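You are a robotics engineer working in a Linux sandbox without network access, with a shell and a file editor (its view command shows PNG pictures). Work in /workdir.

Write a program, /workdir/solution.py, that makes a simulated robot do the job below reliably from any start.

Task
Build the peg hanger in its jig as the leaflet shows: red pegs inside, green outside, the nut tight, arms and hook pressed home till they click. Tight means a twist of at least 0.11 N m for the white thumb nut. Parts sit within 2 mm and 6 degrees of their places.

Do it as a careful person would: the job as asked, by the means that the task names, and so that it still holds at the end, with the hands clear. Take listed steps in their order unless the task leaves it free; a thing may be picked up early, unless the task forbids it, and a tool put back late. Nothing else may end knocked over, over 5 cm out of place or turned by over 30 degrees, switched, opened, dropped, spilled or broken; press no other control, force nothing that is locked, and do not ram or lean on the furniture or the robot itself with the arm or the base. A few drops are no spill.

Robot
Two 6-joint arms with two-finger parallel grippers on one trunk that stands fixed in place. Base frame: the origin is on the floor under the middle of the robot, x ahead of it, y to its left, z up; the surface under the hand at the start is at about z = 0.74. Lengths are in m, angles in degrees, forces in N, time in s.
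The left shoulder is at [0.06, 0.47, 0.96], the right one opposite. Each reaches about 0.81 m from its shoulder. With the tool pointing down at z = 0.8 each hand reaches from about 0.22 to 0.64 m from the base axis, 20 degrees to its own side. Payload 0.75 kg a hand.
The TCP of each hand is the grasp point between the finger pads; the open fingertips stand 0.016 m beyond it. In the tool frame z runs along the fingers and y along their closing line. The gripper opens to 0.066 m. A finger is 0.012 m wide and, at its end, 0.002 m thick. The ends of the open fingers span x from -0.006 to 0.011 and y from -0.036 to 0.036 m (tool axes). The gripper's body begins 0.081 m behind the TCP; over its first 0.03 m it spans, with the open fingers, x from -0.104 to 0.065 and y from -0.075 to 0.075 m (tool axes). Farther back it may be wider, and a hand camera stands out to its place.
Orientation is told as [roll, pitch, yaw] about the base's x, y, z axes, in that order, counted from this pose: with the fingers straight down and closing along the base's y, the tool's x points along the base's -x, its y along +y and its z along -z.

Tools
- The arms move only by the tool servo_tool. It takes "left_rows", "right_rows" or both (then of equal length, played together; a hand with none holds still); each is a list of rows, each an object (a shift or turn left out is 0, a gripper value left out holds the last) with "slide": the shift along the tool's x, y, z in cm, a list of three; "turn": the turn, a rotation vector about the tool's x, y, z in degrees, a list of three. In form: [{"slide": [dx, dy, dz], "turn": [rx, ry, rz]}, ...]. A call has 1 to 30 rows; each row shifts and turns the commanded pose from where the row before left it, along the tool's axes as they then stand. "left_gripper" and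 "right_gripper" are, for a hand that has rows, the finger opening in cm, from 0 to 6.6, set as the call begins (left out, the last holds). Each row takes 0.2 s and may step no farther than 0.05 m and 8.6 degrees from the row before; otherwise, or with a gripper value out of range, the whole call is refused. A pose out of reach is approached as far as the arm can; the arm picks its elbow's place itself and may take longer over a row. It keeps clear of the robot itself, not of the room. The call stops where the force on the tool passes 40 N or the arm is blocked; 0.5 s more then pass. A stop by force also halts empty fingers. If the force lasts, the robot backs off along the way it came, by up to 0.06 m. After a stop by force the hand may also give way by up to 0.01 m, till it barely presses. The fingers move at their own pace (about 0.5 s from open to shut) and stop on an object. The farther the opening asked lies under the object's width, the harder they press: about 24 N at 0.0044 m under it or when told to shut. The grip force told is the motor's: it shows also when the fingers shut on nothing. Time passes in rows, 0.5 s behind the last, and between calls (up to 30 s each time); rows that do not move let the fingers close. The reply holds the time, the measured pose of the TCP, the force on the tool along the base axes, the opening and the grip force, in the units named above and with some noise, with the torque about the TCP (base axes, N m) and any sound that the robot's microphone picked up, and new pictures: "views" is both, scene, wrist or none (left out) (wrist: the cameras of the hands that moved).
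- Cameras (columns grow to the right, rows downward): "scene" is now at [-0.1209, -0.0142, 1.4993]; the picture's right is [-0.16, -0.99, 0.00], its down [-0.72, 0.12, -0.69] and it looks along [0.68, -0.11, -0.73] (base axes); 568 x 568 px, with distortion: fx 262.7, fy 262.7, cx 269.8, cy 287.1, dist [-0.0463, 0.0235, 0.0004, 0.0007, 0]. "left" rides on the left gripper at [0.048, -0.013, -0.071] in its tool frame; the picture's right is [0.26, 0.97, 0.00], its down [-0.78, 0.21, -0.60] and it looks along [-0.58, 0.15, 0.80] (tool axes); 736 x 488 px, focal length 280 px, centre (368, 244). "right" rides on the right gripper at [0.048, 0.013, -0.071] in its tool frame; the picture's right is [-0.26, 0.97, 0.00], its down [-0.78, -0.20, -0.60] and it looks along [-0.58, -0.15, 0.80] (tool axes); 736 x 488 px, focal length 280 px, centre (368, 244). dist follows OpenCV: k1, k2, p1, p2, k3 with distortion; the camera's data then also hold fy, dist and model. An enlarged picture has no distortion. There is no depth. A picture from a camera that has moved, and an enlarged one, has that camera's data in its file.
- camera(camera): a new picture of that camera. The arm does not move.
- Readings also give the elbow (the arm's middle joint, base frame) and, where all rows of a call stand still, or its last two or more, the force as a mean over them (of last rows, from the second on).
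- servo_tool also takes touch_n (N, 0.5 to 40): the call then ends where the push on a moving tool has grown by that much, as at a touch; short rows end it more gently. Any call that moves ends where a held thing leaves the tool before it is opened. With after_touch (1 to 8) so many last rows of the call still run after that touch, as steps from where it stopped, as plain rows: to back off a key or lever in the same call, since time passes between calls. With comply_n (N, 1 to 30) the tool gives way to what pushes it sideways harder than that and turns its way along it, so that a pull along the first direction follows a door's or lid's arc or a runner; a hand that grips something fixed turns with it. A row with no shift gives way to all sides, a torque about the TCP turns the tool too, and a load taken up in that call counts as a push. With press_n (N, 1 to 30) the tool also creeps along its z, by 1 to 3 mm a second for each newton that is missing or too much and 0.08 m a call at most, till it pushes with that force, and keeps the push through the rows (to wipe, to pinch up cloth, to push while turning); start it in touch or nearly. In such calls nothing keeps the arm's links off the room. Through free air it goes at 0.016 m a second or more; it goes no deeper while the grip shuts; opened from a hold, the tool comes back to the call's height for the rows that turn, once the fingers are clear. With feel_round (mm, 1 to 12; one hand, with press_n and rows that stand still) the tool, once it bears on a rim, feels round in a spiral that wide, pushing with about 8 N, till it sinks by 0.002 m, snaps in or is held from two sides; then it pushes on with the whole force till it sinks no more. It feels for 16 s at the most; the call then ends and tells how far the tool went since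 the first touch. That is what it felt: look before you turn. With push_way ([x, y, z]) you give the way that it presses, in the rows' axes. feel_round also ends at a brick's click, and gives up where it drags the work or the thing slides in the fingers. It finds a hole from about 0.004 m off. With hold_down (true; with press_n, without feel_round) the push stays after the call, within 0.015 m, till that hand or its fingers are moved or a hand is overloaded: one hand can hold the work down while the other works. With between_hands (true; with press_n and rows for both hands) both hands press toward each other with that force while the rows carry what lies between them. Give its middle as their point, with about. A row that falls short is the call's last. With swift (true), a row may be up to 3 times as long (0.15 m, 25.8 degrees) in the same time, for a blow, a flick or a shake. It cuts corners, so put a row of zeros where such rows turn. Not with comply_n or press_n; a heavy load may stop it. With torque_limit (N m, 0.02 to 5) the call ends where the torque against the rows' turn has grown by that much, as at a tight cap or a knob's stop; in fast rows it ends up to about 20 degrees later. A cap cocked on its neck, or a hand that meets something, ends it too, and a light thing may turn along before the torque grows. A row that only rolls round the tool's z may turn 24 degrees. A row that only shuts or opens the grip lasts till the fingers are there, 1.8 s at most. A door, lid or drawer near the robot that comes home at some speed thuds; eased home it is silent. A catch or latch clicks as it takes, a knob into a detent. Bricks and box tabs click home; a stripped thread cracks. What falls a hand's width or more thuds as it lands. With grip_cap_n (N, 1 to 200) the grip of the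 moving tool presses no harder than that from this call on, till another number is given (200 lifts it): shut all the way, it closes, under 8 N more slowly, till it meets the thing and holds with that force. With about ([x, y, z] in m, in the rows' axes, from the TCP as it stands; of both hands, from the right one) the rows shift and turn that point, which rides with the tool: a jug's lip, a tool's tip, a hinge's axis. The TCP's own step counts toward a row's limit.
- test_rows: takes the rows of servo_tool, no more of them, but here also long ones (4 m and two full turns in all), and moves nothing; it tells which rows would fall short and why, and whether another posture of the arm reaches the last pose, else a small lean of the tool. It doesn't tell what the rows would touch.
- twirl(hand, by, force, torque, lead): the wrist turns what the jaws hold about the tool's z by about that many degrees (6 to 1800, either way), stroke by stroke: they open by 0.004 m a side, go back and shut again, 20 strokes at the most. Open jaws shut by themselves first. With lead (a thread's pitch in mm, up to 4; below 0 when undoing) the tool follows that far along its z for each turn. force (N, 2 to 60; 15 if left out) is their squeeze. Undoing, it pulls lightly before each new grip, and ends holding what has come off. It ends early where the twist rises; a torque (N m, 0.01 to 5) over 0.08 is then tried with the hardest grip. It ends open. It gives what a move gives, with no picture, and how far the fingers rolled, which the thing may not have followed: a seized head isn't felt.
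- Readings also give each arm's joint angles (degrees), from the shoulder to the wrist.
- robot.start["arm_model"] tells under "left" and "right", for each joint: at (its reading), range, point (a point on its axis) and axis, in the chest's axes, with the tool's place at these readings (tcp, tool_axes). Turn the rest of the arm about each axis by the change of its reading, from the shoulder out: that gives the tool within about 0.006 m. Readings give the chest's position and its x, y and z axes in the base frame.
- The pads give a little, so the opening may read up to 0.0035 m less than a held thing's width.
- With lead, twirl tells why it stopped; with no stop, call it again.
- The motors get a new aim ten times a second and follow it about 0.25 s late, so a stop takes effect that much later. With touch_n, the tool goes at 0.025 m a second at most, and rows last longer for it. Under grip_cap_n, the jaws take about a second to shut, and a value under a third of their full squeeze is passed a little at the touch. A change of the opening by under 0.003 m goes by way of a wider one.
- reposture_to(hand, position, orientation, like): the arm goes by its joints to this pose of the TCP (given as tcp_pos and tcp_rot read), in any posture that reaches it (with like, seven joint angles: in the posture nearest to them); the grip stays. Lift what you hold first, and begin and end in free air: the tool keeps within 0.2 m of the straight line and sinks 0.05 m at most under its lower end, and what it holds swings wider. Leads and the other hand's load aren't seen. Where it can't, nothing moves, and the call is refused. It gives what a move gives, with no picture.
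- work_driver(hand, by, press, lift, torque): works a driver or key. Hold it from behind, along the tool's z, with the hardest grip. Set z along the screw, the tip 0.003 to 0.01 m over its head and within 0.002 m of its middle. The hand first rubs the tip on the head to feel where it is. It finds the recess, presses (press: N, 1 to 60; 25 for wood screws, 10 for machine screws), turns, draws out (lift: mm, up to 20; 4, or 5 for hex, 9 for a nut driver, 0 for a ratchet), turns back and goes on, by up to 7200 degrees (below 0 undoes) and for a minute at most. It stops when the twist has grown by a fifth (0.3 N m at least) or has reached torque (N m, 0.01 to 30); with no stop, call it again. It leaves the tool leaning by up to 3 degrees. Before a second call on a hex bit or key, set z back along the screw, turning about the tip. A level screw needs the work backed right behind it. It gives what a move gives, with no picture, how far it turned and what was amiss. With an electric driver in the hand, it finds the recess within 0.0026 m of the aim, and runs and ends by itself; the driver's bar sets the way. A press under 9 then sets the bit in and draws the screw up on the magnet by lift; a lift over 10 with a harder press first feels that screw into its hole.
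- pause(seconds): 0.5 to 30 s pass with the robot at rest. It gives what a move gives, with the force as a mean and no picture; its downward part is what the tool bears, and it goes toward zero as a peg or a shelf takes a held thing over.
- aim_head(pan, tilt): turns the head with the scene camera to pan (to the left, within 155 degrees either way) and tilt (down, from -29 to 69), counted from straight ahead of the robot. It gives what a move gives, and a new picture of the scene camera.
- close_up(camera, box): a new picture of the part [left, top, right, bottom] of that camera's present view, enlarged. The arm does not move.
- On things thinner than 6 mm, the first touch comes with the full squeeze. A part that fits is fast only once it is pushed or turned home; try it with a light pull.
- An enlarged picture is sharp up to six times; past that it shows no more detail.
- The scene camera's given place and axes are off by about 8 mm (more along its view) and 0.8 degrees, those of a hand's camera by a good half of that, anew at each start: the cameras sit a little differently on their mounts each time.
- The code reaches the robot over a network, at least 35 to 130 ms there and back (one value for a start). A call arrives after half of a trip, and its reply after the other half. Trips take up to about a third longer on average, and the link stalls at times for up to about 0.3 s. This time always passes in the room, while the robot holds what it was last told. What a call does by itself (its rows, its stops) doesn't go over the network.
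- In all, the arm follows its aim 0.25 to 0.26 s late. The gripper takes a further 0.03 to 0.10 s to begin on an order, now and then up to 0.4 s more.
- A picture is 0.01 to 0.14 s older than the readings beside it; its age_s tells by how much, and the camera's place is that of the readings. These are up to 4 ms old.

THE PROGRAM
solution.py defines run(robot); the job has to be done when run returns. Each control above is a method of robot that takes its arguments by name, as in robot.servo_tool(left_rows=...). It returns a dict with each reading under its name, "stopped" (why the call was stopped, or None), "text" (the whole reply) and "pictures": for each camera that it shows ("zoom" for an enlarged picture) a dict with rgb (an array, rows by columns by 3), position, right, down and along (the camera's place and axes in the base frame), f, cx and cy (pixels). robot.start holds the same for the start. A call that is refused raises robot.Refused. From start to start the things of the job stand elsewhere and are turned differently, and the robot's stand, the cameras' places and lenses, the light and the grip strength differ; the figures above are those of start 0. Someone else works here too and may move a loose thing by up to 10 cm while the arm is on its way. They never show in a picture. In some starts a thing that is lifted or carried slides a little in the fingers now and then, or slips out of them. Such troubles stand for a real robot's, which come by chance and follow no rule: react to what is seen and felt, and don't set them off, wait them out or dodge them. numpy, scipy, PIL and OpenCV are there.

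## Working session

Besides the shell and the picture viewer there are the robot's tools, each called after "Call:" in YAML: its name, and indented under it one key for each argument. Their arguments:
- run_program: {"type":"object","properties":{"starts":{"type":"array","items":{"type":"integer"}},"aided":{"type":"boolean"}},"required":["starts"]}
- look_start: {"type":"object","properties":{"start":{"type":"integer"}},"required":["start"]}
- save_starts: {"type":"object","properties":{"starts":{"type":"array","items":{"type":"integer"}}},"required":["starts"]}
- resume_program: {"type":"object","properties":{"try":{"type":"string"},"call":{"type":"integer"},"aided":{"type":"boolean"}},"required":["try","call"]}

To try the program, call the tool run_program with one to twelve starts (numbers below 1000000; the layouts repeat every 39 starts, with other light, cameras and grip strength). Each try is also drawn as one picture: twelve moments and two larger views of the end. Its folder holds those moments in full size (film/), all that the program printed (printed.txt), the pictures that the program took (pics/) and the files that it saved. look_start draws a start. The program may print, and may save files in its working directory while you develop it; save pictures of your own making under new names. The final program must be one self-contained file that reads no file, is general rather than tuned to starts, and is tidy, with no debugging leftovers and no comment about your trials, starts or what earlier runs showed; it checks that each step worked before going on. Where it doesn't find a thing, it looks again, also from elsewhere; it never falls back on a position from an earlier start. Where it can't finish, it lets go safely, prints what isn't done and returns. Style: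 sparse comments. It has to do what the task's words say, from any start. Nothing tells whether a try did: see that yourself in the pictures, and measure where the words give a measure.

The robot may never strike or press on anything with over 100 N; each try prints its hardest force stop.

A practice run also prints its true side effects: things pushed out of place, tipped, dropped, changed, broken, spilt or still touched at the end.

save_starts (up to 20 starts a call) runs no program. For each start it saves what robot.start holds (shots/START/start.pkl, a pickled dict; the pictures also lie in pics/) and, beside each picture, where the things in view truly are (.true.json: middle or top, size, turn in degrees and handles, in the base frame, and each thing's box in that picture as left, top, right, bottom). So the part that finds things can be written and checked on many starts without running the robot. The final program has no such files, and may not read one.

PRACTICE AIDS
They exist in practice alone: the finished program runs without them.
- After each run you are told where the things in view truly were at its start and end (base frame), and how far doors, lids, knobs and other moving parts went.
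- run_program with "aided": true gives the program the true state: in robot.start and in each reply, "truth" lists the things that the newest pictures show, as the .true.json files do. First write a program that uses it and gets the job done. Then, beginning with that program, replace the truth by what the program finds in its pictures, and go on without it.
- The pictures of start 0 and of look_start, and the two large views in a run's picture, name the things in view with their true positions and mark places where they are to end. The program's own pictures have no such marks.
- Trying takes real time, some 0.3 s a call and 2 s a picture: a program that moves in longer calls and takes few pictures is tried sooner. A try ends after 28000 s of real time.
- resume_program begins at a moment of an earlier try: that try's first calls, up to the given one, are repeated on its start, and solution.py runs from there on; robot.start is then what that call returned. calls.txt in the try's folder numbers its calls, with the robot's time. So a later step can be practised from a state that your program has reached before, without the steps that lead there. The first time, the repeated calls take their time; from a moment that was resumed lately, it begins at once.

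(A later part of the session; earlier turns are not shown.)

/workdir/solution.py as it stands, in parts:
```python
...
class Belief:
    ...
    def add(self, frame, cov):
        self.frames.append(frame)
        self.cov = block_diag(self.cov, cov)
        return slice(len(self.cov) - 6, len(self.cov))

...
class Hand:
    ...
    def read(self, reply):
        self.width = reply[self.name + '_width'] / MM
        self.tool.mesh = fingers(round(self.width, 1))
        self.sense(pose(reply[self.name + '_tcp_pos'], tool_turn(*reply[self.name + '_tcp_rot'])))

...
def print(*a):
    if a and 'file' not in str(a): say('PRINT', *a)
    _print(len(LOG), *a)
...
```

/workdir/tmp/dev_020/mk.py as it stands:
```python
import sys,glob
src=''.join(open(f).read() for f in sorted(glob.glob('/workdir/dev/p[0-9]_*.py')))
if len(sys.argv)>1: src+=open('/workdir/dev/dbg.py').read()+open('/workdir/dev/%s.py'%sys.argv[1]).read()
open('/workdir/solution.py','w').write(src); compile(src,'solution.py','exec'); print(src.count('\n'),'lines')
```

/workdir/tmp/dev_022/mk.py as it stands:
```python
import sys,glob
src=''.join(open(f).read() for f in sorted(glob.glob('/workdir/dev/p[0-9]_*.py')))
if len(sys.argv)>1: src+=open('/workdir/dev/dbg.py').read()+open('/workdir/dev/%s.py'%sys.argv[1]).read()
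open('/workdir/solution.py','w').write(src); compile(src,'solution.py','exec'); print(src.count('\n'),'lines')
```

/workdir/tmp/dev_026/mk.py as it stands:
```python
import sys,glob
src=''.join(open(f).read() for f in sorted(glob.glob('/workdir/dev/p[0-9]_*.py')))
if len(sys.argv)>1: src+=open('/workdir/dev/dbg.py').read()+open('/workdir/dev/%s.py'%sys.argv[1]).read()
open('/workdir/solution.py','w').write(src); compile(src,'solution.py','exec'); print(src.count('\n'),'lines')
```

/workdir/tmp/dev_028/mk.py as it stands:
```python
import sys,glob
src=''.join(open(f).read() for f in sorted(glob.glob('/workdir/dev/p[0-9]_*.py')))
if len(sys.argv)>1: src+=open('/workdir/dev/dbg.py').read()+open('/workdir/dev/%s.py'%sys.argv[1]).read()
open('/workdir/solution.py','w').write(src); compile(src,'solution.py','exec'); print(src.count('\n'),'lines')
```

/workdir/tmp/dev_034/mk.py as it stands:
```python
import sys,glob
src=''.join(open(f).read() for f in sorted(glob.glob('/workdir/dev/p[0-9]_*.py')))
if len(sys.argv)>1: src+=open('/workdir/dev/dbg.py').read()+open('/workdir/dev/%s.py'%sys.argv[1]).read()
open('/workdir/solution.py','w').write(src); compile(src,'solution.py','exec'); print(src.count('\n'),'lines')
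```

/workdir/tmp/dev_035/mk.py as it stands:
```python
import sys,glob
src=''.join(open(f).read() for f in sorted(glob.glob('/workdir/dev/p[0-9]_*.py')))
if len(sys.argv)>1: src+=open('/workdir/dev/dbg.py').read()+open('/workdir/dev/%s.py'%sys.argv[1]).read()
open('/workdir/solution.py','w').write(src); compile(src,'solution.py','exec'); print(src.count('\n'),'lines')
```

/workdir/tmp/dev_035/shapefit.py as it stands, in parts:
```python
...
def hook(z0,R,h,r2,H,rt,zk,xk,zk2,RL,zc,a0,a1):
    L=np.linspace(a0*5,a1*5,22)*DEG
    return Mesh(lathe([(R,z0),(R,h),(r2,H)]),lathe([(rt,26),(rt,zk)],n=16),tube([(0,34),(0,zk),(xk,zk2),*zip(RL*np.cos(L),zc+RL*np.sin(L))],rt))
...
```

Call:
run_program:
  starts: [118,248,156,158,160,162,165,166,169,171,172,175]

```text
start 118: the program ran to its end; ended at 1395 s after 858 calls; force stops 0; side effects: none; picture: runs/035_start118/film.png
truly, at the start (base frame, m): white hanger arm middle [0.616, 0.241, 0.759], turned 2.0 degrees; red hanging peg middle [0.52, -0.376, 0.792], turned -90.0 degrees; green hanging peg middle [0.6, -0.376, 0.792], turned -90.0 degrees; white hanger arm middle [0.618, 0.181, 0.759], turned 2.0 degrees; red hanging peg middle [0.52, -0.426, 0.792], turned -90.0 degrees; green hanging peg middle [0.6, -0.426, 0.792], turned -90.0 degrees; white hanger arm middle [0.619, 0.121, 0.759], turned 2.0 degrees; red hanging peg middle [0.52, -0.476, 0.792], turned -90.0 degrees; green hanging peg middle [0.6, -0.476, 0.792], turned -90.0 degrees; white hanger arm middle [0.621, 0.061, 0.759], turned 2.0 degrees; red hanging peg middle [0.519, -0.526, 0.792], turned -90.0 degrees; green hanging peg middle [0.599, -0.526, 0.792], turned -90.0 degrees; purple cover disc middle [0.498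, 0.227, 0.754], turned 92.0 degrees; white thumb nut middle [0.5, 0.147, 0.755], turned 92.0 degrees; purple swivel hook middle [0.502, 0.067, 0.795], turned -88.0 degrees; peg board middle [0.57, -0.451, 0.777], turned -90.0 degrees
truly, at the end (base frame, m): white hanger arm middle [0.628, -0.152, 0.83], turned 0.0 degrees; red hanging peg middle [0.625, -0.152, 0.817], turned -88.0 degrees; green hanging peg middle [0.677, -0.152, 0.817], turned -88.0 degrees; white hanger arm middle [0.555, -0.077, 0.83], turned 89.0 degrees; red hanging peg middle [0.555, -0.08, 0.817], turned -91.0 degrees; green hanging peg middle [0.555, -0.028, 0.817], turned -88.0 degrees; white hanger arm middle [0.554, -0.226, 0.83], turned -90.0 degrees; red hanging peg middle [0.554, -0.224, 0.817], turned 89.0 degrees; green hanging peg middle [0.554, -0.275, 0.817], turned 90.0 degrees; white hanger arm middle [0.479, -0.151, 0.83], turned 180.0 degrees; red hanging peg middle [0.482, -0.151, 0.817], turned -91.0 degrees; green hanging peg middle [0.43, -0.151, 0.817], turned -92.0 degrees; purple cover disc middle [0.554, -0.152, 0.845], turned 25.0 degrees; white thumb nut middle [0.554, -0.151, 0.857], turned -14.0 degrees; purple swivel hook middle [0.554, -0.152, 0.913], turned -91.0 degrees; dish cloth middle [0.316, 0.494, 0.74], its own corners [[0.189, 0.624, 0.741], [0.184, 0.375, 0.741], [0.437, 0.368, 0.741], [0.441, 0.617, 0.741]], 100% lying open

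start 248: the program ran to its end; ended at 1373 s after 840 calls; force stops 0; side effects: none; picture: runs/035_start248/film.png
truly, at the start (base frame, m): white hanger arm middle [0.609, 0.253, 0.759], turned 3.0 degrees; red hanging peg middle [0.517, -0.382, 0.792], turned -83.0 degrees; green hanging peg middle [0.596, -0.372, 0.792], turned -83.0 degrees; white hanger arm middle [0.612, 0.193, 0.759], turned 3.0 degrees; red hanging peg middle [0.523, -0.431, 0.792], turned -83.0 degrees; green hanging peg middle [0.603, -0.421, 0.792], turned -83.0 degrees; white hanger arm middle [0.615, 0.133, 0.759], turned 3.0 degrees; red hanging peg middle [0.53, -0.481, 0.792], turned -83.0 degrees; green hanging peg middle [0.609, -0.471, 0.792], turned -83.0 degrees; white hanger arm middle [0.618, 0.073, 0.759], turned 3.0 degrees; red hanging peg middle [0.536, -0.531, 0.792], turned -83.0 degrees; green hanging peg middle [0.616, -0.52, 0.792], turned -83.0 degrees; purple cover disc middle [0.491, 0.237, 0.754], turned 93.0 degrees; white thumb nut middle [0.495, 0.157, 0.755], turned 93.0 degrees; purple swivel hook middle [0.499, 0.077, 0.795], turned -87.0 degrees; purple hanger hub middle [0.555, -0.15, 0.84], turned -90.0 degrees
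truly, at the end (base frame, m): white hanger arm middle [0.629, -0.151, 0.83], turned 0.0 degrees; red hanging peg middle [0.626, -0.151, 0.817], turned 90.0 degrees; green hanging peg middle [0.678, -0.15, 0.817], turned -90.0 degrees; white hanger arm middle [0.554, -0.077, 0.83], turned 90.0 degrees; red hanging peg middle [0.554, -0.08, 0.817], turned 90.0 degrees; green hanging peg middle [0.553, -0.028, 0.817], turned -90.0 degrees; white hanger arm middle [0.554, -0.226, 0.83], turned -90.0 degrees; red hanging peg middle [0.555, -0.223, 0.817], turned 90.0 degrees; green hanging peg middle [0.555, -0.275, 0.817], turned -90.0 degrees; white hanger arm middle [0.479, -0.152, 0.83], turned -180.0 degrees; red hanging peg middle [0.482, -0.152, 0.817], turned -90.0 degrees; green hanging peg middle [0.43, -0.153, 0.817], turned -90.0 degrees; purple cover disc middle [0.554, -0.152, 0.845], turned -102.0 degrees; white thumb nut middle [0.554, -0.152, 0.857], turned 33.0 degrees; purple swivel hook middle [0.554, -0.152, 0.913], turned -90.0 degrees; dish cloth middle [0.316, 0.494, 0.74], its own corners [[0.188, 0.624, 0.741], [0.184, 0.375, 0.741], [0.437, 0.368, 0.741], [0.441, 0.618, 0.741]], 100% lying open

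start 156: the program ran to its end; ended at 1419 s after 816 calls; force stops 0; side effects: none; picture: runs/035_start156/film.png
truly, at the start (base frame, m): white hanger arm middle [0.619, 0.249, 0.759], turned -1.0 degrees; red hanging peg middle [0.511, -0.37, 0.792], turned -91.0 degrees; green hanging peg middle [0.591, -0.371, 0.792], turned -91.0 degrees; white hanger arm middle [0.618, 0.189, 0.759], turned -1.0 degrees; red hanging peg middle [0.511, -0.42, 0.792], turned -91.0 degrees; green hanging peg middle [0.591, -0.421, 0.792], turned -91.0 degrees; white hanger arm middle [0.617, 0.129, 0.759], turned -1.0 degrees; red hanging peg middle [0.51, -0.47, 0.792], turned -91.0 degrees; green hanging peg middle [0.59, -0.471, 0.792], turned -91.0 degrees; white hanger arm middle [0.616, 0.069, 0.759], turned -1.0 degrees; red hanging peg middle [0.51, -0.52, 0.792], turned -91.0 degrees; green hanging peg middle [0.59, -0.521, 0.792], turned -91.0 degrees; purple cover disc middle [0.501, 0.241, 0.754], turned 89.0 degrees; white thumb nut middle [0.499, 0.161, 0.755], turned 89.0 degrees; purple swivel hook middle [0.498, 0.081, 0.795], turned -91.0 degrees; dish cloth middle [0.316, 0.494, 0.74], its own corners [[0.189, 0.624, 0.741], [0.184, 0.375, 0.741], [0.437, 0.368, 0.741], [0.441, 0.617, 0.741]], 100% lying open
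truly, at the end (base frame, m): white hanger arm middle [0.63, -0.152, 0.83], turned -1.0 degrees; red hanging peg middle [0.627, -0.152, 0.817], turned -93.0 degrees; green hanging peg middle [0.679, -0.153, 0.817], turned -91.0 degrees; white hanger arm middle [0.557, -0.076, 0.83], turned 89.0 degrees; red hanging peg middle [0.557, -0.079, 0.817], turned 90.0 degrees; green hanging peg middle [0.558, -0.026, 0.817], turned -90.0 degrees; white hanger arm middle [0.554, -0.225, 0.83], turned -91.0 degrees; red hanging peg middle [0.553, -0.222, 0.817], turned 88.0 degrees; green hanging peg middle [0.552, -0.274, 0.817], turned -91.0 degrees; white hanger arm middle [0.481, -0.148, 0.83], turned 178.0 degrees; red hanging peg middle [0.483, -0.148, 0.817], turned 89.0 degrees; green hanging peg middle [0.431, -0.147, 0.817], turned 88.0 degrees; purple cover disc middle [0.555, -0.15, 0.845], turned 173.0 degrees; white thumb nut middle [0.555, -0.15, 0.857], turned 57.0 degrees; purple swivel hook middle [0.555, -0.15, 0.913], turned -91.0 degrees; dish cloth middle [0.316, 0.494, 0.74], its own corners [[0.189, 0.624, 0.741], [0.184, 0.375, 0.741], [0.437, 0.368, 0.741], [0.441, 0.617, 0.741]], 100% lying open

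start 158: the program ran to its end; ended at 1374 s after 826 calls; force stops 0; side effects: none; picture: runs/035_start158/film.png
truly, at the start (base frame, m): white hanger arm middle [0.62, 0.255, 0.759], turned -4.0 degrees; red hanging peg middle [0.521, -0.367, 0.792], turned -94.0 degrees; green hanging peg middle [0.601, -0.374, 0.792], turned -94.0 degrees; white hanger arm middle [0.615, 0.195, 0.759], turned -4.0 degrees; red hanging peg middle [0.517, -0.417, 0.792], turned -94.0 degrees; green hanging peg middle [0.597, -0.423, 0.792], turned -94.0 degrees; white hanger arm middle [0.611, 0.135, 0.759], turned -4.0 degrees; red hanging peg middle [0.513, -0.467, 0.792], turned -94.0 degrees; green hanging peg middle [0.593, -0.473, 0.792], turned -94.0 degrees; white hanger arm middle [0.607, 0.075, 0.759], turned -4.0 degrees; red hanging peg middle [0.509, -0.517, 0.792], turned -94.0 degrees; green hanging peg middle [0.589, -0.523, 0.792], turned -94.0 degrees; purple cover disc middle [0.501, 0.253, 0.754], turned 86.0 degrees; white thumb nut middle [0.495, 0.174, 0.755], turned 86.0 degrees; purple swivel hook middle [0.489, 0.094, 0.795], turned -94.0 degrees; peg board middle [0.565, -0.446, 0.777], turned -94.0 degrees
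truly, at the end (base frame, m): white hanger arm middle [0.628, -0.149, 0.83], turned 1.0 degrees; red hanging peg middle [0.625, -0.15, 0.817], turned -89.0 degrees; green hanging peg middle [0.677, -0.149, 0.817], turned -88.0 degrees; white hanger arm middle [0.552, -0.077, 0.83], turned 91.0 degrees; red hanging peg middle [0.552, -0.08, 0.817], turned -89.0 degrees; green hanging peg middle [0.551, -0.028, 0.817], turned -90.0 degrees; white hanger arm middle [0.555, -0.226, 0.83], turned -89.0 degrees; red hanging peg middle [0.555, -0.223, 0.817], turned 91.0 degrees; green hanging peg middle [0.555, -0.275, 0.817], turned -89.0 degrees; white hanger arm middle [0.479, -0.152, 0.83], turned -179.0 degrees; red hanging peg middle [0.481, -0.152, 0.817], turned -88.0 degrees; green hanging peg middle [0.429, -0.153, 0.817], turned 91.0 degrees; purple cover disc middle [0.553, -0.151, 0.845], turned -34.0 degrees; white thumb nut middle [0.554, -0.151, 0.857], turned 151.0 degrees; purple swivel hook middle [0.554, -0.151, 0.913], turned -88.0 degrees; dish cloth middle [0.316, 0.494, 0.74], its own corners [[0.189, 0.624, 0.741], [0.184, 0.375, 0.741], [0.437, 0.368, 0.741], [0.441, 0.617, 0.741]], 100% lying open

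start 160: the program ran to its end; ended at 1381 s after 834 calls; force stops 0; side effects: none; picture: runs/035_start160/film.png
truly, at the start (base frame, m): white hanger arm middle [0.62, 0.239, 0.759], turned -2.0 degrees; red hanging peg middle [0.524, -0.384, 0.792], turned -93.0 degrees; green hanging peg middle [0.604, -0.389, 0.792], turned -93.0 degrees; white hanger arm middle [0.618, 0.179, 0.759], turned -2.0 degrees; red hanging peg middle [0.522, -0.434, 0.792], turned -93.0 degrees; green hanging peg middle [0.601, -0.439, 0.792], turned -93.0 degrees; white hanger arm middle [0.616, 0.119, 0.759], turned -2.0 degrees; red hanging peg middle [0.519, -0.484, 0.792], turned -93.0 degrees; green hanging peg middle [0.599, -0.489, 0.792], turned -93.0 degrees; white hanger arm middle [0.613, 0.059, 0.759], turned -2.0 degrees; red hanging peg middle [0.516, -0.534, 0.792], turned -93.0 degrees; green hanging peg middle [0.596, -0.538, 0.792], turned -93.0 degrees; purple cover disc middle [0.502, 0.233, 0.754], turned 88.0 degrees; white thumb nut middle [0.498, 0.153, 0.755], turned 88.0 degrees; purple swivel hook middle [0.495, 0.073, 0.795], turned -92.0 degrees; peg board middle [0.57, -0.462, 0.777], turned -93.0 degrees
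truly, at the end (base frame, m): white hanger arm middle [0.628, -0.151, 0.83], turned 0.0 degrees; red hanging peg middle [0.626, -0.15, 0.817], turned 89.0 degrees; green hanging peg middle [0.678, -0.151, 0.817], turned -90.0 degrees; white hanger arm middle [0.554, -0.077, 0.83], turned 90.0 degrees; red hanging peg middle [0.554, -0.079, 0.817], turned 88.0 degrees; green hanging peg middle [0.554, -0.028, 0.817], turned -90.0 degrees; white hanger arm middle [0.554, -0.226, 0.83], turned -90.0 degrees; red hanging peg middle [0.554, -0.223, 0.817], turned -89.0 degrees; green hanging peg middle [0.554, -0.275, 0.817], turned -89.0 degrees; white hanger arm middle [0.479, -0.152, 0.83], turned -179.0 degrees; red hanging peg middle [0.481, -0.152, 0.817], turned 92.0 degrees; green hanging peg middle [0.43, -0.152, 0.817], turned 91.0 degrees; purple cover disc middle [0.553, -0.151, 0.845], turned -177.0 degrees; white thumb nut middle [0.554, -0.151, 0.857], turned 159.0 degrees; purple swivel hook middle [0.554, -0.151, 0.913], turned -90.0 degrees; dish cloth middle [0.316, 0.494, 0.74], its own corners [[0.189, 0.624, 0.741], [0.184, 0.375, 0.741], [0.437, 0.368, 0.741], [0.441, 0.617, 0.741]], 100% lying open

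start 162: the program ran to its end; ended at 1422 s after 876 calls; force stops 0; side effects: none; picture: runs/035_start162/film.png
truly, at the start (base frame, m): white hanger arm middle [0.614, 0.245, 0.759], turned 0.0 degrees; red hanging peg middle [0.526, -0.369, 0.792], turned -91.0 degrees; green hanging peg middle [0.606, -0.37, 0.792], turned -91.0 degrees; white hanger arm middle [0.614, 0.185, 0.759], turned 0.0 degrees; red hanging peg middle [0.526, -0.419, 0.792], turned -91.0 degrees; green hanging peg middle [0.606, -0.42, 0.792], turned -91.0 degrees; white hanger arm middle [0.614, 0.125, 0.759], turned 0.0 degrees; red hanging peg middle [0.525, -0.469, 0.792], turned -91.0 degrees; green hanging peg middle [0.605, -0.47, 0.792], turned -91.0 degrees; white hanger arm middle [0.614, 0.065, 0.759], turned 0.0 degrees; red hanging peg middle [0.524, -0.519, 0.792], turned -91.0 degrees; green hanging peg middle [0.604, -0.52, 0.792], turned -91.0 degrees; purple cover disc middle [0.495, 0.235, 0.754], turned 90.0 degrees; white thumb nut middle [0.495, 0.155, 0.755], turned 90.0 degrees; purple swivel hook middle [0.495, 0.075, 0.795], turned -90.0 degrees; purple hanger hub middle [0.555, -0.15, 0.84], turned -90.0 degrees
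truly, at the end (base frame, m): white hanger arm middle [0.629, -0.151, 0.83], turned -1.0 degrees; red hanging peg middle [0.626, -0.151, 0.817], turned -91.0 degrees; green hanging peg middle [0.679, -0.152, 0.817], turned -90.0 degrees; white hanger arm middle [0.556, -0.076, 0.83], turned 89.0 degrees; red hanging peg middle [0.555, -0.078, 0.817], turned -91.0 degrees; green hanging peg middle [0.556, -0.026, 0.817], turned -90.0 degrees; white hanger arm middle [0.554, -0.225, 0.83], turned -90.0 degrees; red hanging peg middle [0.554, -0.222, 0.817], turned 90.0 degrees; green hanging peg middle [0.553, -0.274, 0.817], turned -89.0 degrees; white hanger arm middle [0.48, -0.148, 0.83], turned 178.0 degrees; red hanging peg middle [0.483, -0.149, 0.817], turned -92.0 degrees; green hanging peg middle [0.431, -0.147, 0.817], turned 88.0 degrees; purple cover disc middle [0.554, -0.15, 0.845], turned -42.0 degrees; white thumb nut middle [0.555, -0.15, 0.857], turned -28.0 degrees; purple swivel hook middle [0.555, -0.15, 0.913], turned -91.0 degrees; dish cloth middle [0.316, 0.494, 0.74], its own corners [[0.189, 0.624, 0.741], [0.184, 0.375, 0.741], [0.437, 0.368, 0.741], [0.441, 0.617, 0.741]], 100% lying open
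575 Trying again: the red peg is not seated.

start 165: the program ran to its end; ended at 1455 s after 881 calls; force stops 0; side effects: none; picture: runs/035_start165/film.png
truly, at the start (base frame, m): white hanger arm middle [0.609, 0.245, 0.759], turned 3.0 degrees; red hanging peg middle [0.519, -0.38, 0.792], turned -86.0 degrees; green hanging peg middle [0.598, -0.374, 0.792], turned -86.0 degrees; white hanger arm middle [0.612, 0.185, 0.759], turned 3.0 degrees; red hanging peg middle [0.522, -0.43, 0.792], turned -86.0 degrees; green hanging peg middle [0.602, -0.424, 0.792], turned -86.0 degrees; white hanger arm middle [0.615, 0.125, 0.759], turned 3.0 degrees; red hanging peg middle [0.526, -0.48, 0.792], turned -86.0 degrees; green hanging peg middle [0.606, -0.474, 0.792], turned -86.0 degrees; white hanger arm middle [0.619, 0.065, 0.759], turned 3.0 degrees; red hanging peg middle [0.53, -0.53, 0.792], turned -86.0 degrees; green hanging peg middle [0.61, -0.524, 0.792], turned -86.0 degrees; purple cover disc middle [0.491, 0.229, 0.754], turned 93.0 degrees; white thumb nut middle [0.496, 0.149, 0.755], turned 93.0 degrees; purple swivel hook middle [0.5, 0.069, 0.795], turned -87.0 degrees; peg board middle [0.574, -0.451, 0.777], turned -86.0 degrees
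truly, at the end (base frame, m): white hanger arm middle [0.629, -0.153, 0.83], turned -2.0 degrees; red hanging peg middle [0.627, -0.153, 0.817], turned -93.0 degrees; green hanging peg middle [0.679, -0.155, 0.817], turned -92.0 degrees; white hanger arm middle [0.557, -0.075, 0.83], turned 88.0 degrees; red hanging peg middle [0.557, -0.078, 0.817], turned 88.0 degrees; green hanging peg middle [0.559, -0.026, 0.817], turned -91.0 degrees; white hanger arm middle [0.553, -0.224, 0.83], turned -91.0 degrees; red hanging peg middle [0.554, -0.221, 0.817], turned 88.0 degrees; green hanging peg middle [0.552, -0.274, 0.817], turned -91.0 degrees; white hanger arm middle [0.48, -0.147, 0.83], turned 177.0 degrees; red hanging peg middle [0.483, -0.146, 0.817], turned -93.0 degrees; green hanging peg middle [0.431, -0.144, 0.817], turned 87.0 degrees; purple cover disc middle [0.555, -0.15, 0.845], turned -82.0 degrees; white thumb nut middle [0.555, -0.15, 0.857], turned 149.0 degrees; purple swivel hook middle [0.555, -0.15, 0.913], turned -92.0 degrees; dish cloth middle [0.316, 0.494, 0.74], its own corners [[0.189, 0.624, 0.741], [0.184, 0.375, 0.741], [0.437, 0.368, 0.741], [0.441, 0.617, 0.741]], 100% lying open

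start 166: the program ran to its end; ended at 1471 s after 892 calls; force stops 0; side effects: none; picture: runs/035_start166/film.png
truly, at the start (base frame, m): white hanger arm middle [0.621, 0.273, 0.759], turned 0.0 degrees; red hanging peg middle [0.519, -0.387, 0.792], turned -89.0 degrees; green hanging peg middle [0.599, -0.386, 0.792], turned -89.0 degrees; white hanger arm middle [0.621, 0.213, 0.759], turned 0.0 degrees; red hanging peg middle [0.519, -0.437, 0.792], turned -89.0 degrees; green hanging peg middle [0.599, -0.436, 0.792], turned -89.0 degrees; white hanger arm middle [0.621, 0.153, 0.759], turned 0.0 degrees; red hanging peg middle [0.52, -0.487, 0.792], turned -89.0 degrees; green hanging peg middle [0.6, -0.486, 0.792], turned -89.0 degrees; white hanger arm middle [0.621, 0.093, 0.759], turned 0.0 degrees; red hanging peg middle [0.521, -0.537, 0.792], turned -89.0 degrees; green hanging peg middle [0.601, -0.536, 0.792], turned -89.0 degrees; purple cover disc middle [0.503, 0.263, 0.754], turned 90.0 degrees; white thumb nut middle [0.503, 0.183, 0.755], turned 90.0 degrees; purple swivel hook middle [0.503, 0.103, 0.795], turned -90.0 degrees; dish cloth middle [0.316, 0.494, 0.74], its own corners [[0.189, 0.624, 0.741], [0.184, 0.375, 0.741], [0.437, 0.368, 0.741], [0.441, 0.617, 0.741]], 100% lying open
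truly, at the end (base frame, m): white hanger arm middle [0.627, -0.15, 0.83], turned 1.0 degrees; red hanging peg middle [0.625, -0.149, 0.817], turned -90.0 degrees; green hanging peg middle [0.677, -0.148, 0.817], turned -89.0 degrees; white hanger arm middle [0.552, -0.077, 0.83], turned 91.0 degrees; red hanging peg middle [0.552, -0.08, 0.817], turned 91.0 degrees; green hanging peg middle [0.551, -0.027, 0.817], turned -89.0 degrees; white hanger arm middle [0.554, -0.226, 0.83], turned -89.0 degrees; red hanging peg middle [0.555, -0.224, 0.817], turned 93.0 degrees; green hanging peg middle [0.555, -0.275, 0.817], turned 91.0 degrees; white hanger arm middle [0.478, -0.152, 0.83], turned -179.0 degrees; red hanging peg middle [0.481, -0.152, 0.817], turned -91.0 degrees; green hanging peg middle [0.428, -0.153, 0.817], turned -88.0 degrees; purple cover disc middle [0.553, -0.151, 0.845], turned 94.0 degrees; white thumb nut middle [0.553, -0.151, 0.857], turned 134.0 degrees; purple swivel hook middle [0.553, -0.151, 0.913], turned -89.0 degrees; dish cloth middle [0.316, 0.494, 0.74], its own corners [[0.189, 0.624, 0.741], [0.184, 0.375, 0.741], [0.437, 0.368, 0.741], [0.441, 0.617, 0.741]], 100% lying open

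start 169: the program ran to its end; ended at 1358 s after 831 calls; force stops 0; side effects: none; picture: runs/035_start169/film.png
truly, at the start (base frame, m): white hanger arm middle [0.608, 0.25, 0.759], turned 3.0 degrees; red hanging peg middle [0.516, -0.382, 0.792], turned -82.0 degrees; green hanging peg middle [0.596, -0.371, 0.792], turned -82.0 degrees; white hanger arm middle [0.611, 0.19, 0.759], turned 3.0 degrees; red hanging peg middle [0.523, -0.431, 0.792], turned -82.0 degrees; green hanging peg middle [0.602, -0.421, 0.792], turned -82.0 degrees; white hanger arm middle [0.614, 0.131, 0.759], turned 3.0 degrees; red hanging peg middle [0.53, -0.481, 0.792], turned -82.0 degrees; green hanging peg middle [0.609, -0.471, 0.792], turned -82.0 degrees; white hanger arm middle [0.617, 0.071, 0.759], turned 3.0 degrees; red hanging peg middle [0.536, -0.531, 0.792], turned -82.0 degrees; green hanging peg middle [0.615, -0.52, 0.792], turned -82.0 degrees; purple cover disc middle [0.49, 0.235, 0.754], turned 93.0 degrees; white thumb nut middle [0.494, 0.155, 0.755], turned 93.0 degrees; purple swivel hook middle [0.498, 0.075, 0.795], turned -87.0 degrees; arm board middle [0.574, 0.159, 0.75], turned -87.0 degrees
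truly, at the end (base frame, m): white hanger arm middle [0.629, -0.149, 0.83], turned 1.0 degrees; red hanging peg middle [0.626, -0.15, 0.817], turned -90.0 degrees; green hanging peg middle [0.679, -0.148, 0.817], turned -89.0 degrees; white hanger arm middle [0.553, -0.076, 0.83], turned 91.0 degrees; red hanging peg middle [0.553, -0.079, 0.817], turned 92.0 degrees; green hanging peg middle [0.552, -0.027, 0.817], turned -88.0 degrees; white hanger arm middle [0.556, -0.225, 0.83], turned -89.0 degrees; red hanging peg middle [0.556, -0.223, 0.817], turned 91.0 degrees; green hanging peg middle [0.557, -0.274, 0.817], turned 93.0 degrees; white hanger arm middle [0.48, -0.152, 0.83], turned -179.0 degrees; red hanging peg middle [0.483, -0.152, 0.817], turned -89.0 degrees; green hanging peg middle [0.431, -0.153, 0.817], turned -90.0 degrees; purple cover disc middle [0.554, -0.151, 0.845], turned -109.0 degrees; white thumb nut middle [0.555, -0.151, 0.857], turned 165.0 degrees; purple swivel hook middle [0.555, -0.151, 0.913], turned -89.0 degrees; dish cloth middle [0.316, 0.494, 0.74], its own corners [[0.189, 0.624, 0.741], [0.184, 0.375, 0.741], [0.437, 0.368, 0.741], [0.441, 0.617, 0.741]], 100% lying open

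start 171: the program ran to its end; ended at 1402 s after 868 calls; force stops 0; side effects: none; picture: runs/035_start171/film.png
truly, at the start (base frame, m): white hanger arm middle [0.623, 0.238, 0.759], turned -7.0 degrees; red hanging peg middle [0.509, -0.39, 0.792], turned -81.0 degrees; green hanging peg middle [0.588, -0.378, 0.792], turned -81.0 degrees; white hanger arm middle [0.616, 0.179, 0.759], turned -7.0 degrees; red hanging peg middle [0.517, -0.44, 0.792], turned -81.0 degrees; green hanging peg middle [0.596, -0.427, 0.792], turned -81.0 degrees; white hanger arm middle [0.609, 0.119, 0.759], turned -7.0 degrees; red hanging peg middle [0.525, -0.489, 0.792], turned -81.0 degrees; green hanging peg middle [0.604, -0.477, 0.792], turned -81.0 degrees; white hanger arm middle [0.602, 0.06, 0.759], turned -7.0 degrees; red hanging peg middle [0.532, -0.539, 0.792], turned -81.0 degrees; green hanging peg middle [0.611, -0.526, 0.792], turned -81.0 degrees; purple cover disc middle [0.504, 0.242, 0.754], turned 83.0 degrees; white thumb nut middle [0.495, 0.163, 0.755], turned 83.0 degrees; purple swivel hook middle [0.485, 0.083, 0.795], turned -97.0 degrees; purple hanger hub middle [0.555, -0.15, 0.84], turned -90.0 degrees
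truly, at the end (base frame, m): white hanger arm middle [0.629, -0.15, 0.83], turned 0.0 degrees; red hanging peg middle [0.627, -0.15, 0.817], turned 90.0 degrees; green hanging peg middle [0.678, -0.149, 0.817], turned -89.0 degrees; white hanger arm middle [0.555, -0.076, 0.83], turned 90.0 degrees; red hanging peg middle [0.555, -0.078, 0.817], turned 90.0 degrees; green hanging peg middle [0.555, -0.027, 0.817], turned -90.0 degrees; white hanger arm middle [0.555, -0.225, 0.83], turned -90.0 degrees; red hanging peg middle [0.554, -0.222, 0.817], turned 90.0 degrees; green hanging peg middle [0.554, -0.275, 0.817], turned 91.0 degrees; white hanger arm middle [0.48, -0.15, 0.83], turned 180.0 degrees; red hanging peg middle [0.482, -0.15, 0.817], turned -91.0 degrees; green hanging peg middle [0.431, -0.151, 0.817], turned -90.0 degrees; purple cover disc middle [0.555, -0.151, 0.845], turned 172.0 degrees; white thumb nut middle [0.555, -0.15, 0.857], turned 44.0 degrees; purple swivel hook middle [0.555, -0.15, 0.913], turned -90.0 degrees; dish cloth middle [0.316, 0.494, 0.74], its own corners [[0.188, 0.624, 0.741], [0.184, 0.375, 0.741], [0.437, 0.368, 0.741], [0.441, 0.618, 0.741]], 100% lying open

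start 172: the program ran to its end; ended at 1336 s after 817 calls; force stops 0; side effects: none; picture: runs/035_start172/film.png
truly, at the start (base frame, m): white hanger arm middle [0.612, 0.258, 0.759], turned 0.0 degrees; red hanging peg middle [0.515, -0.366, 0.792], turned -92.0 degrees; green hanging peg middle [0.595, -0.369, 0.792], turned -92.0 degrees; white hanger arm middle [0.613, 0.198, 0.759], turned 0.0 degrees; red hanging peg middle [0.514, -0.416, 0.792], turned -92.0 degrees; green hanging peg middle [0.594, -0.419, 0.792], turned -92.0 degrees; white hanger arm middle [0.613, 0.138, 0.759], turned 0.0 degrees; red hanging peg middle [0.512, -0.466, 0.792], turned -92.0 degrees; green hanging peg middle [0.592, -0.469, 0.792], turned -92.0 degrees; white hanger arm middle [0.614, 0.078, 0.759], turned 0.0 degrees; red hanging peg middle [0.51, -0.516, 0.792], turned -92.0 degrees; green hanging peg middle [0.59, -0.519, 0.792], turned -92.0 degrees; purple cover disc middle [0.494, 0.247, 0.754], turned 90.0 degrees; white thumb nut middle [0.494, 0.167, 0.755], turned 90.0 degrees; purple swivel hook middle [0.495, 0.087, 0.795], turned -90.0 degrees; peg board middle [0.563, -0.443, 0.777], turned -92.0 degrees
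truly, at the end (base frame, m): white hanger arm middle [0.629, -0.152, 0.83], turned -2.0 degrees; red hanging peg middle [0.627, -0.153, 0.817], turned 89.0 degrees; green hanging peg middle [0.678, -0.154, 0.817], turned -92.0 degrees; white hanger arm middle [0.557, -0.076, 0.83], turned 88.0 degrees; red hanging peg middle [0.557, -0.078, 0.817], turned 88.0 degrees; green hanging peg middle [0.559, -0.027, 0.817], turned -91.0 degrees; white hanger arm middle [0.553, -0.225, 0.83], turned -91.0 degrees; red hanging peg middle [0.552, -0.222, 0.817], turned -92.0 degrees; green hanging peg middle [0.551, -0.274, 0.817], turned -91.0 degrees; white hanger arm middle [0.48, -0.148, 0.83], turned 178.0 degrees; red hanging peg middle [0.483, -0.148, 0.817], turned -91.0 degrees; green hanging peg middle [0.43, -0.147, 0.817], turned -91.0 degrees; purple cover disc middle [0.555, -0.151, 0.845], turned -111.0 degrees; white thumb nut middle [0.555, -0.15, 0.857], turned 104.0 degrees; purple swivel hook middle [0.555, -0.15, 0.913], turned -92.0 degrees; dish cloth middle [0.316, 0.494, 0.74], its own corners [[0.188, 0.624, 0.741], [0.184, 0.375, 0.741], [0.437, 0.368, 0.741], [0.441, 0.618, 0.741]], 100% lying open

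start 175: the program ran to its end; ended at 1361 s after 824 calls; force stops 0; side effects: none; picture: runs/035_start175/film.png
truly, at the start (base frame, m): white hanger arm middle [0.609, 0.252, 0.759], turned 4.0 degrees; red hanging peg middle [0.518, -0.372, 0.792], turned -90.0 degrees; green hanging peg middle [0.598, -0.371, 0.792], turned -90.0 degrees; white hanger arm middle [0.613, 0.192, 0.759], turned 4.0 degrees; red hanging peg middle [0.518, -0.422, 0.792], turned -90.0 degrees; green hanging peg middle [0.598, -0.421, 0.792], turned -90.0 degrees; white hanger arm middle [0.617, 0.132, 0.759], turned 4.0 degrees; red hanging peg middle [0.518, -0.472, 0.792], turned -90.0 degrees; green hanging peg middle [0.598, -0.471, 0.792], turned -90.0 degrees; white hanger arm middle [0.621, 0.073, 0.759], turned 4.0 degrees; red hanging peg middle [0.519, -0.522, 0.792], turned -90.0 degrees; green hanging peg middle [0.599, -0.521, 0.792], turned -90.0 degrees; purple cover disc middle [0.491, 0.234, 0.754], turned 94.0 degrees; white thumb nut middle [0.497, 0.154, 0.755], turned 94.0 degrees; purple swivel hook middle [0.502, 0.074, 0.795], turned -86.0 degrees; peg board middle [0.568, -0.446, 0.777], turned -90.0 degrees
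truly, at the end (base frame, m): white hanger arm middle [0.628, -0.153, 0.83], turned -1.0 degrees; red hanging peg middle [0.625, -0.153, 0.817], turned -92.0 degrees; green hanging peg middle [0.677, -0.154, 0.817], turned -91.0 degrees; white hanger arm middle [0.556, -0.077, 0.83], turned 89.0 degrees; red hanging peg middle [0.555, -0.08, 0.817], turned 88.0 degrees; green hanging peg middle [0.557, -0.027, 0.817], turned -91.0 degrees; white hanger arm middle [0.552, -0.226, 0.83], turned -91.0 degrees; red hanging peg middle [0.552, -0.223, 0.817], turned -90.0 degrees; green hanging peg middle [0.551, -0.276, 0.817], turned -91.0 degrees; white hanger arm middle [0.479, -0.149, 0.83], turned 179.0 degrees; red hanging peg middle [0.482, -0.15, 0.817], turned 89.0 degrees; green hanging peg middle [0.43, -0.148, 0.817], turned -91.0 degrees; purple cover disc middle [0.554, -0.152, 0.845], turned 81.0 degrees; white thumb nut middle [0.554, -0.151, 0.857], turned 110.0 degrees; purple swivel hook middle [0.554, -0.152, 0.913], turned -91.0 degrees; dish cloth middle [0.316, 0.494, 0.74], its own corners [[0.189, 0.624, 0.741], [0.184, 0.375, 0.741], [0.437, 0.368, 0.741], [0.441, 0.617, 0.741]], 100% lying open
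```

```bash
cd /workdir; cp -r dev tmp/dev_035; for f in runs/03[45]_start*/trace.txt; do echo "$(dirname $f | sed 's/runs.//') snaps $(grep -c "heard: snap" $f) other: $(grep '!!' $f | grep -v 'heard: snap' | cut -c1-70 | tr -s ' ' | head -3 | tr '\n' ';') twist $(grep 'ROLL 200' $f | tail -2 | sed 's/.*twist //; s/ False//' | tr '\n' ' ') idle $(grep 'ROLL 12' $f | sed 's/.*twist //; s/ False//' | sort -n | sed -n 3p)"; done; f=runs/035_start162/trace.txt;  awk '$1>=568 && $1<=576' $f | grep -v "see .* \(arm\|green peg\|cover\|thumb\|hub\)" | cut -c1-150; grep "REL red" $f | awk '$1>=575 && $1<=600' | head -3
```

```text
034_start118 snaps 5 other:  428 !! servo_tool ['stopped in row 13 (right hand): the torque gre; 451 !! servo_tool ['stopped in row 27 (right hand): the torque gre; 467 !! servo_tool ['stopped in row 28 (right hand): the torque gre; twist 0.27 0.37  idle -0.06 True
034_start120 snaps 5 other:  twist 0.28 0.37  idle 0.05
034_start163 snaps 5 other:  twist 0.27 0.34  idle 0.08
034_start164 snaps 5 other:  476 !! servo_tool ['stopped in row 25 (right hand): the torque gre; twist 0.25 0.35  idle 0.04
034_start167 snaps 5 other:  twist 0.30 0.38  idle 0.07
034_start197 snaps 5 other:  twist 0.25 0.31  idle 0.07
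034_start241 snaps 5 other:  303 !! servo_tool ['stopped in row 6 (left hand): the held thing l; twist 0.24 0.39  idle 0.07
034_start243 snaps 5 other:  twist 0.36 0.41  idle 0.07
034_start248 snaps 5 other:  twist 0.27 0.37  idle 0.07
034_start273 snaps 5 other:  501 !! servo_tool ['stopped in row 24 (right hand): the torque gre; twist 0.31 0.32  idle 0.06
034_start323 snaps 5 other:  twist 0.29 0.31  idle 0.07
034_start331 snaps 5 other:  twist 0.27 0.34  idle 0.07
035_start118 snaps 5 other:  420 !! servo_tool ['stopped in row 23 (right hand): the torque gre; 475 !! servo_tool ['stopped in row 11 (right hand): the torque gre; twist 0.28 0.32  idle 0.05
035_start156 snaps 5 other:  twist 0.29 0.33  idle 0.06
035_start158 snaps 5 other:  twist 0.25 0.34  idle 0.05
035_start160 snaps 5 other:  twist 0.28 0.45  idle 0.06
035_start162 snaps 5 other:  twist 0.28 0.38  idle 0.06
035_start165 snaps 5 other:  twist 0.34 0.34  idle 0.08
035_start166 snaps 5 other:  484 !! servo_tool ['stopped in row 18 (right hand): the torque gre; twist 0.32 0.34  idle 0.06
035_start169 snaps 5 other:  twist 0.29 0.37  idle 0.05
035_start171 snaps 5 other:  twist 0.36 0.37  idle 0.08
035_start172 snaps 5 other:  twist 0.33 0.40  idle 0.08
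035_start175 snaps 5 other:  twist 0.25 0.47  idle 0.07
035_start248 snaps 5 other:  twist 0.29 0.39  idle 0.08
 568 right move  at [557.1 -76.  872.7] err [ 1.1 -0.3  1.4] mm [-0.1 -0.1  0.1] deg w 20.5 F [-3.5 -2.1  0.5] Tz 0.01 
 568 REL red peg tip [ 1.2 -0.4 13.9] turn [-0.1 -0.1  0.1]
 569 right move  at [558.  -74.8 864.3] err [1.9 0.9 3.5] mm [ 0.2 -0.2 -0.1] deg w 20.5 F [0.5 0.8 1.7] Tz 0.04 
 569 REL red peg tip [2.2 1.2 5.5] turn [ 0.2 -0.2 -0.1]
 569 REL red peg tip [2.2 1.2 5.5] turn [ 0.2 -0.2 -0.1]
 570 right trim  at [557.3 -75.2 861.8]  w 20.5 F [-0.3 -1.3  1.4] Tz 0.02 asked [-1.5 -0.8 -2.5]
 570 REL red peg tip [1.3 0.6 3.1] turn [ 0.1 -0.  -0.1]
 571 right grip  at [556.5 -75.9 858.9]  w 31.3 F [-0.9 -0.6  1.4] Tz 0.05 
 572 right move  at [556.9 -75.5 908.9] err [ 0.4  0.4 -0. ] mm [0.1 0.  0.1] deg w 31.6 F [ 1.4 -0.4 -3. ] Tz -0.06 
 573    see right red peg 0.95 [ 0.   0.6 -0.4] mm [ 1.   1.7 -0.2] deg 
 574    see left red peg 0.82 [ 0.  -0.1  0.1] mm [ 0.1 -1.   0.1] deg 
 575    see left red peg 0.87 [-0.1 -0.  -0. ] mm [-1.2  8.2 -4. ] deg 
 575 PRINT Trying again: the red peg is not seated.
 575 CKPT c0575
 575 >> WITHDRAW
 576 left move  at [ 410.9   83.6 1017.8] err [ 0.4 -0.9 -1.1] mm [-0.2  0.3  0.1] deg w 65.9 F [-0.2  0.2 -3.6] Tz 0.04 
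```

View /workdir/runs/035_start162/film.png

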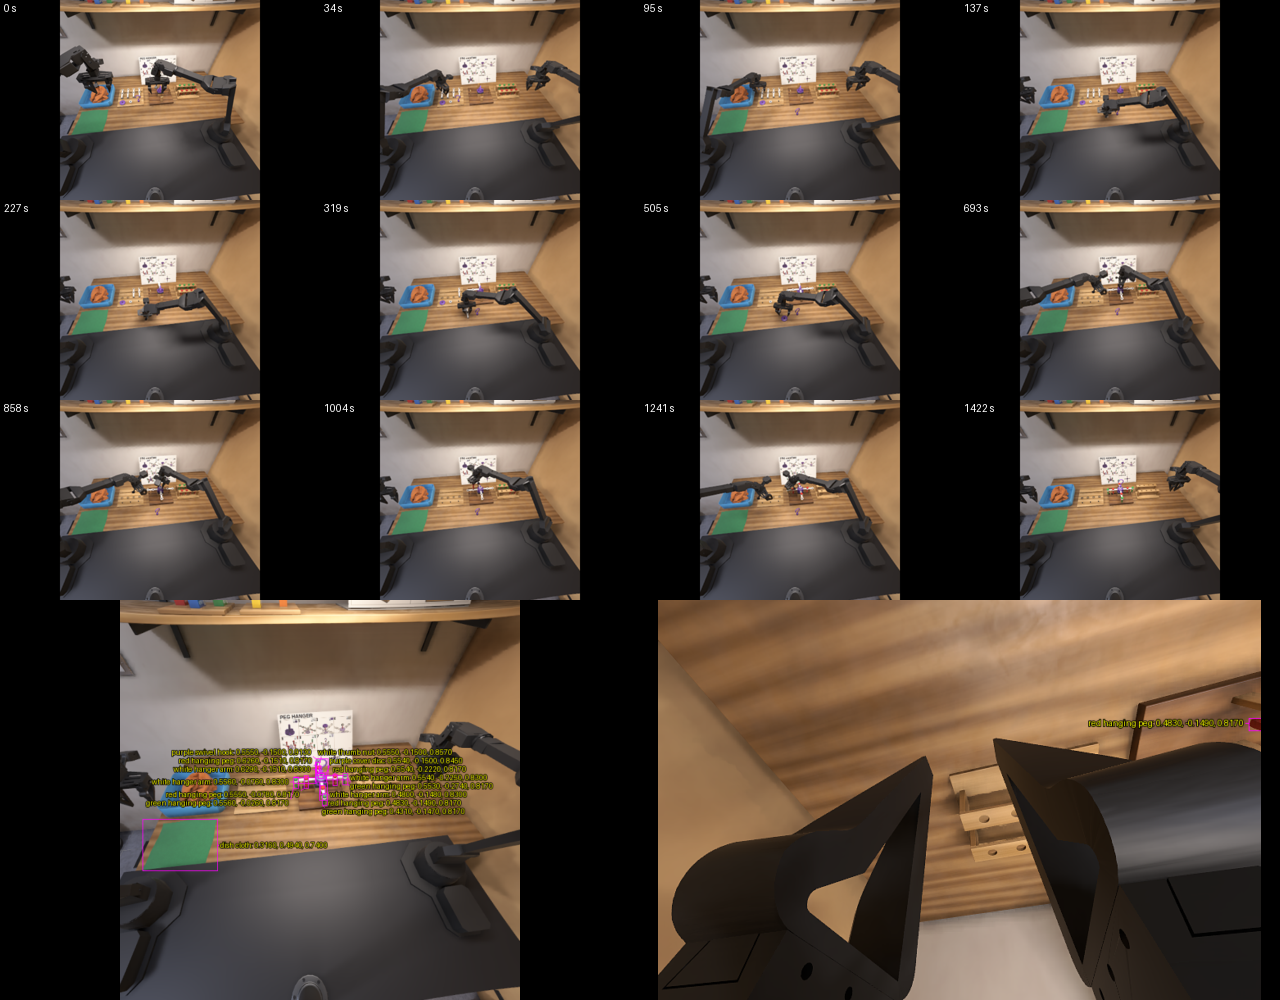

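```bash
cd /workdir/dev; python3 mk.py; cd ..; awk 'length>120{print FILENAME": "FNR}' solution.py; grep -n "open(\|pickle\|import \|print(" solution.py; grep -n "#" solution.py; python3 - <<'EOF'
import ast,re,collections
src=open('/workdir/solution.py').read(); t=ast.parse(src)
words=collections.Counter(re.findall(r'[A-Za-z_]\w*',src))
names=set()
for n in ast.walk(t):
    if isinstance(n,(ast.FunctionDef,ast.ClassDef)): names.add(n.name)
    if isinstance(n,ast.Name) and isinstance(n.ctx,ast.Store): names.add(n.id)
    if isinstance(n,ast.Attribute) and isinstance(n.ctx,ast.Store): names.add(n.attr)
    if isinstance(n,ast.alias): names.add(n.asname or n.name)
print('used once:',[n for n in names if words[n]<2])
EOF
head -14 solution.py; sed -n '/^class Picture/,/def blurred/p' solution.py; time python3 -c "import solution"; rm -rf __pycache__
```

```text
1897 lines
1:from collections import namedtuple
2:from contextlib import suppress
3:from functools import lru_cache
4:from itertools import product
6:import cv2
7:import numpy as np
8:from scipy.linalg import block_diag
9:from scipy.spatial import ConvexHull
10:from scipy.spatial.transform import Rotation
1843:                print(f'Trying again: {mishap}.')
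1894:        print('The peg hanger is built.')
1897:        print(f'Stopped: {trouble}. Not done: {", ".join(part.name for part in job.todo)}.')
17:# ---------------------------------------------------------------- poses
104:# ---------------------------------------------------------------- meshes (sizes in mm)
202:# ---------------------------------------------------------------- pictures
421:# ---------------------------------------------------------------- the things
502:# ---------------------------------------------------------------- what is known
739:# ---------------------------------------------------------------- the hands
897:# ---------------------------------------------------------------- the bench
1305:# ---------------------------------------------------------------- the job
1377:    # ------------------------------------------------------------ finding
1503:    # ------------------------------------------------------------ carrying
1651:    # ------------------------------------------------------------ fitting
1754:    # ------------------------------------------------------------ the nut
1822:    # ------------------------------------------------------------ the leaflet's steps
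used once: ['run']
from collections import namedtuple
from contextlib import suppress
from functools import lru_cache
from itertools import product

import cv2
import numpy as np
from scipy.linalg import block_diag
from scipy.spatial import ConvexHull
from scipy.spatial.transform import Rotation

MM = 0.001
DEG = np.pi / 180
X, Y, Z = np.eye(3)
class Picture:
    def __init__(self, data, wood=None):
        rgb = np.asarray(data['rgb'], np.uint8)
        self.f, self.centre = data['f'], np.array([data['cx'], data['cy']], float)
        if data.get('dist') is not None:
            K = np.array([[self.f, 0, data['cx']], [0, data.get('fy', self.f), data['cy']], [0, 0, 1]])
            straight = K.copy()
            straight[1, 1] = self.f
            rgb = cv2.undistort(rgb, K, np.array(data['dist'], float), None, straight)
        self.size = np.array(rgb.shape[1::-1])
        u, _, v = np.linalg.svd(np.array([data['right'], data['down'], data['along']]).T)
        self.told = pose(data['position'], u @ v)
        self.rgb = cv2.GaussianBlur(rgb.astype(np.float32), (0, 0), 0.8)
        self.wood = self.wood_colour() if wood is None else wood
        self.classify()
        self.cache = {}

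    def unclipped(self):
        """The three channels, with the red that overexposure has cut off from warm colours put back."""
        r, g, b = self.rgb.transpose(2, 0, 1)
        return r + ramp(r, 246, 254) * np.maximum(g * (g / (b + 1)) ** 0.75 - r, 0), g, b

    def wood_colour(self):
        r, g, b = (channel[::4, ::4].ravel() + 1 for channel in self.unclipped())
        woody = (r > 60) & (g > 0.55 * r) & (g < 0.9 * r) & (b < 0.85 * g) & (b > 0.25 * r)
        if woody.sum() < 200:
            return np.array([180.0, 125.0, 80.0])
        woody &= r > 0.45 * np.percentile(r[woody], 85)
        return np.median(np.c_[r, g, b][woody], 0)

    def classify(self):
        """How much each pixel looks like each colour, judged against the wood in the same light."""
        r, g, b = (channel + 4 for channel in self.unclipped())
        wr, wg, wb = (self.wood + 4).tolist()
        blue, red = np.log(b / g * wg / wb), np.log(r / g * wg / wr)
        self.shade = -np.log(np.maximum(np.maximum(r / wr, g / wg), 0.6 * b / wb))
        self.colours = maps = np.zeros(r.shape + (7,), np.float32)
        tint = red + 0.6 * blue
        maps[..., PURPLE] = ramp(tint, 0.05, 0.25) * ramp(blue - red, 0.05, 0.25) * ramp(blue, 0.35, 0.55)
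        maps[..., RED] = ramp(tint, 0.3, 0.55) * ramp(red - blue, -0.15, 0.1)
        maps[..., GREEN] = ramp(-tint, 0.22, 0.45)
        maps[..., BLACK] = ramp(self.shade, 0.6, 1.1) * (1 - maps.max(-1))
        maps[..., WHITE] = (ramp(blue - red, 0.12, 0.4) * ramp(np.log(b / wb), -1.0, 0.0)
                            * ramp(-blue, -0.6, -0.45) * ramp(red, -0.6, -0.45))

    def silhouette(self):
        """Takes all that is darker than the wood for black, as the fingers' lit faces are."""
        self.colours[..., BLACK] = ramp(self.shade, 0.15, 0.65)
        return self

    def blurred(self, colour, width):
real	0m0.830s
user	0m0.701s
sys	0m0.145s
```

```bash
cd /workdir/dev; python3 - <<'EOF'
s=open('p1_geom.py').read()
open('p1_geom.py','w').write('''"""Builds the peg hanger in its jig: arms, cover disc, thumb nut, red pegs, green pegs, hook.

Models of the parts are fitted to the edges in each picture, which corrects the arms' readings as well as the parts'
poses. One hand fits a part while the other hand's camera watches.
"""
'''+s)
EOF
python3 mk.py; cd ..; awk 'length>120{print FILENAME": "FNR}' solution.py; cp solution.py tmp/final_a.py; sed -n '480,486p' runs/035_start162/calls.txt | cut -c1-300; tail -5 runs/035_start162/printed.txt | cut -c1-200
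```

```text
1902 lines
480 818.6 s servo_tool
481 825.1 s servo_tool
482 827.5 s servo_tool
483 827.5 s close_up
484 827.8 s close_up
485 828.8 s servo_tool
486 829.5 s servo_tool
575 Trying again: the red peg is not seated.
```

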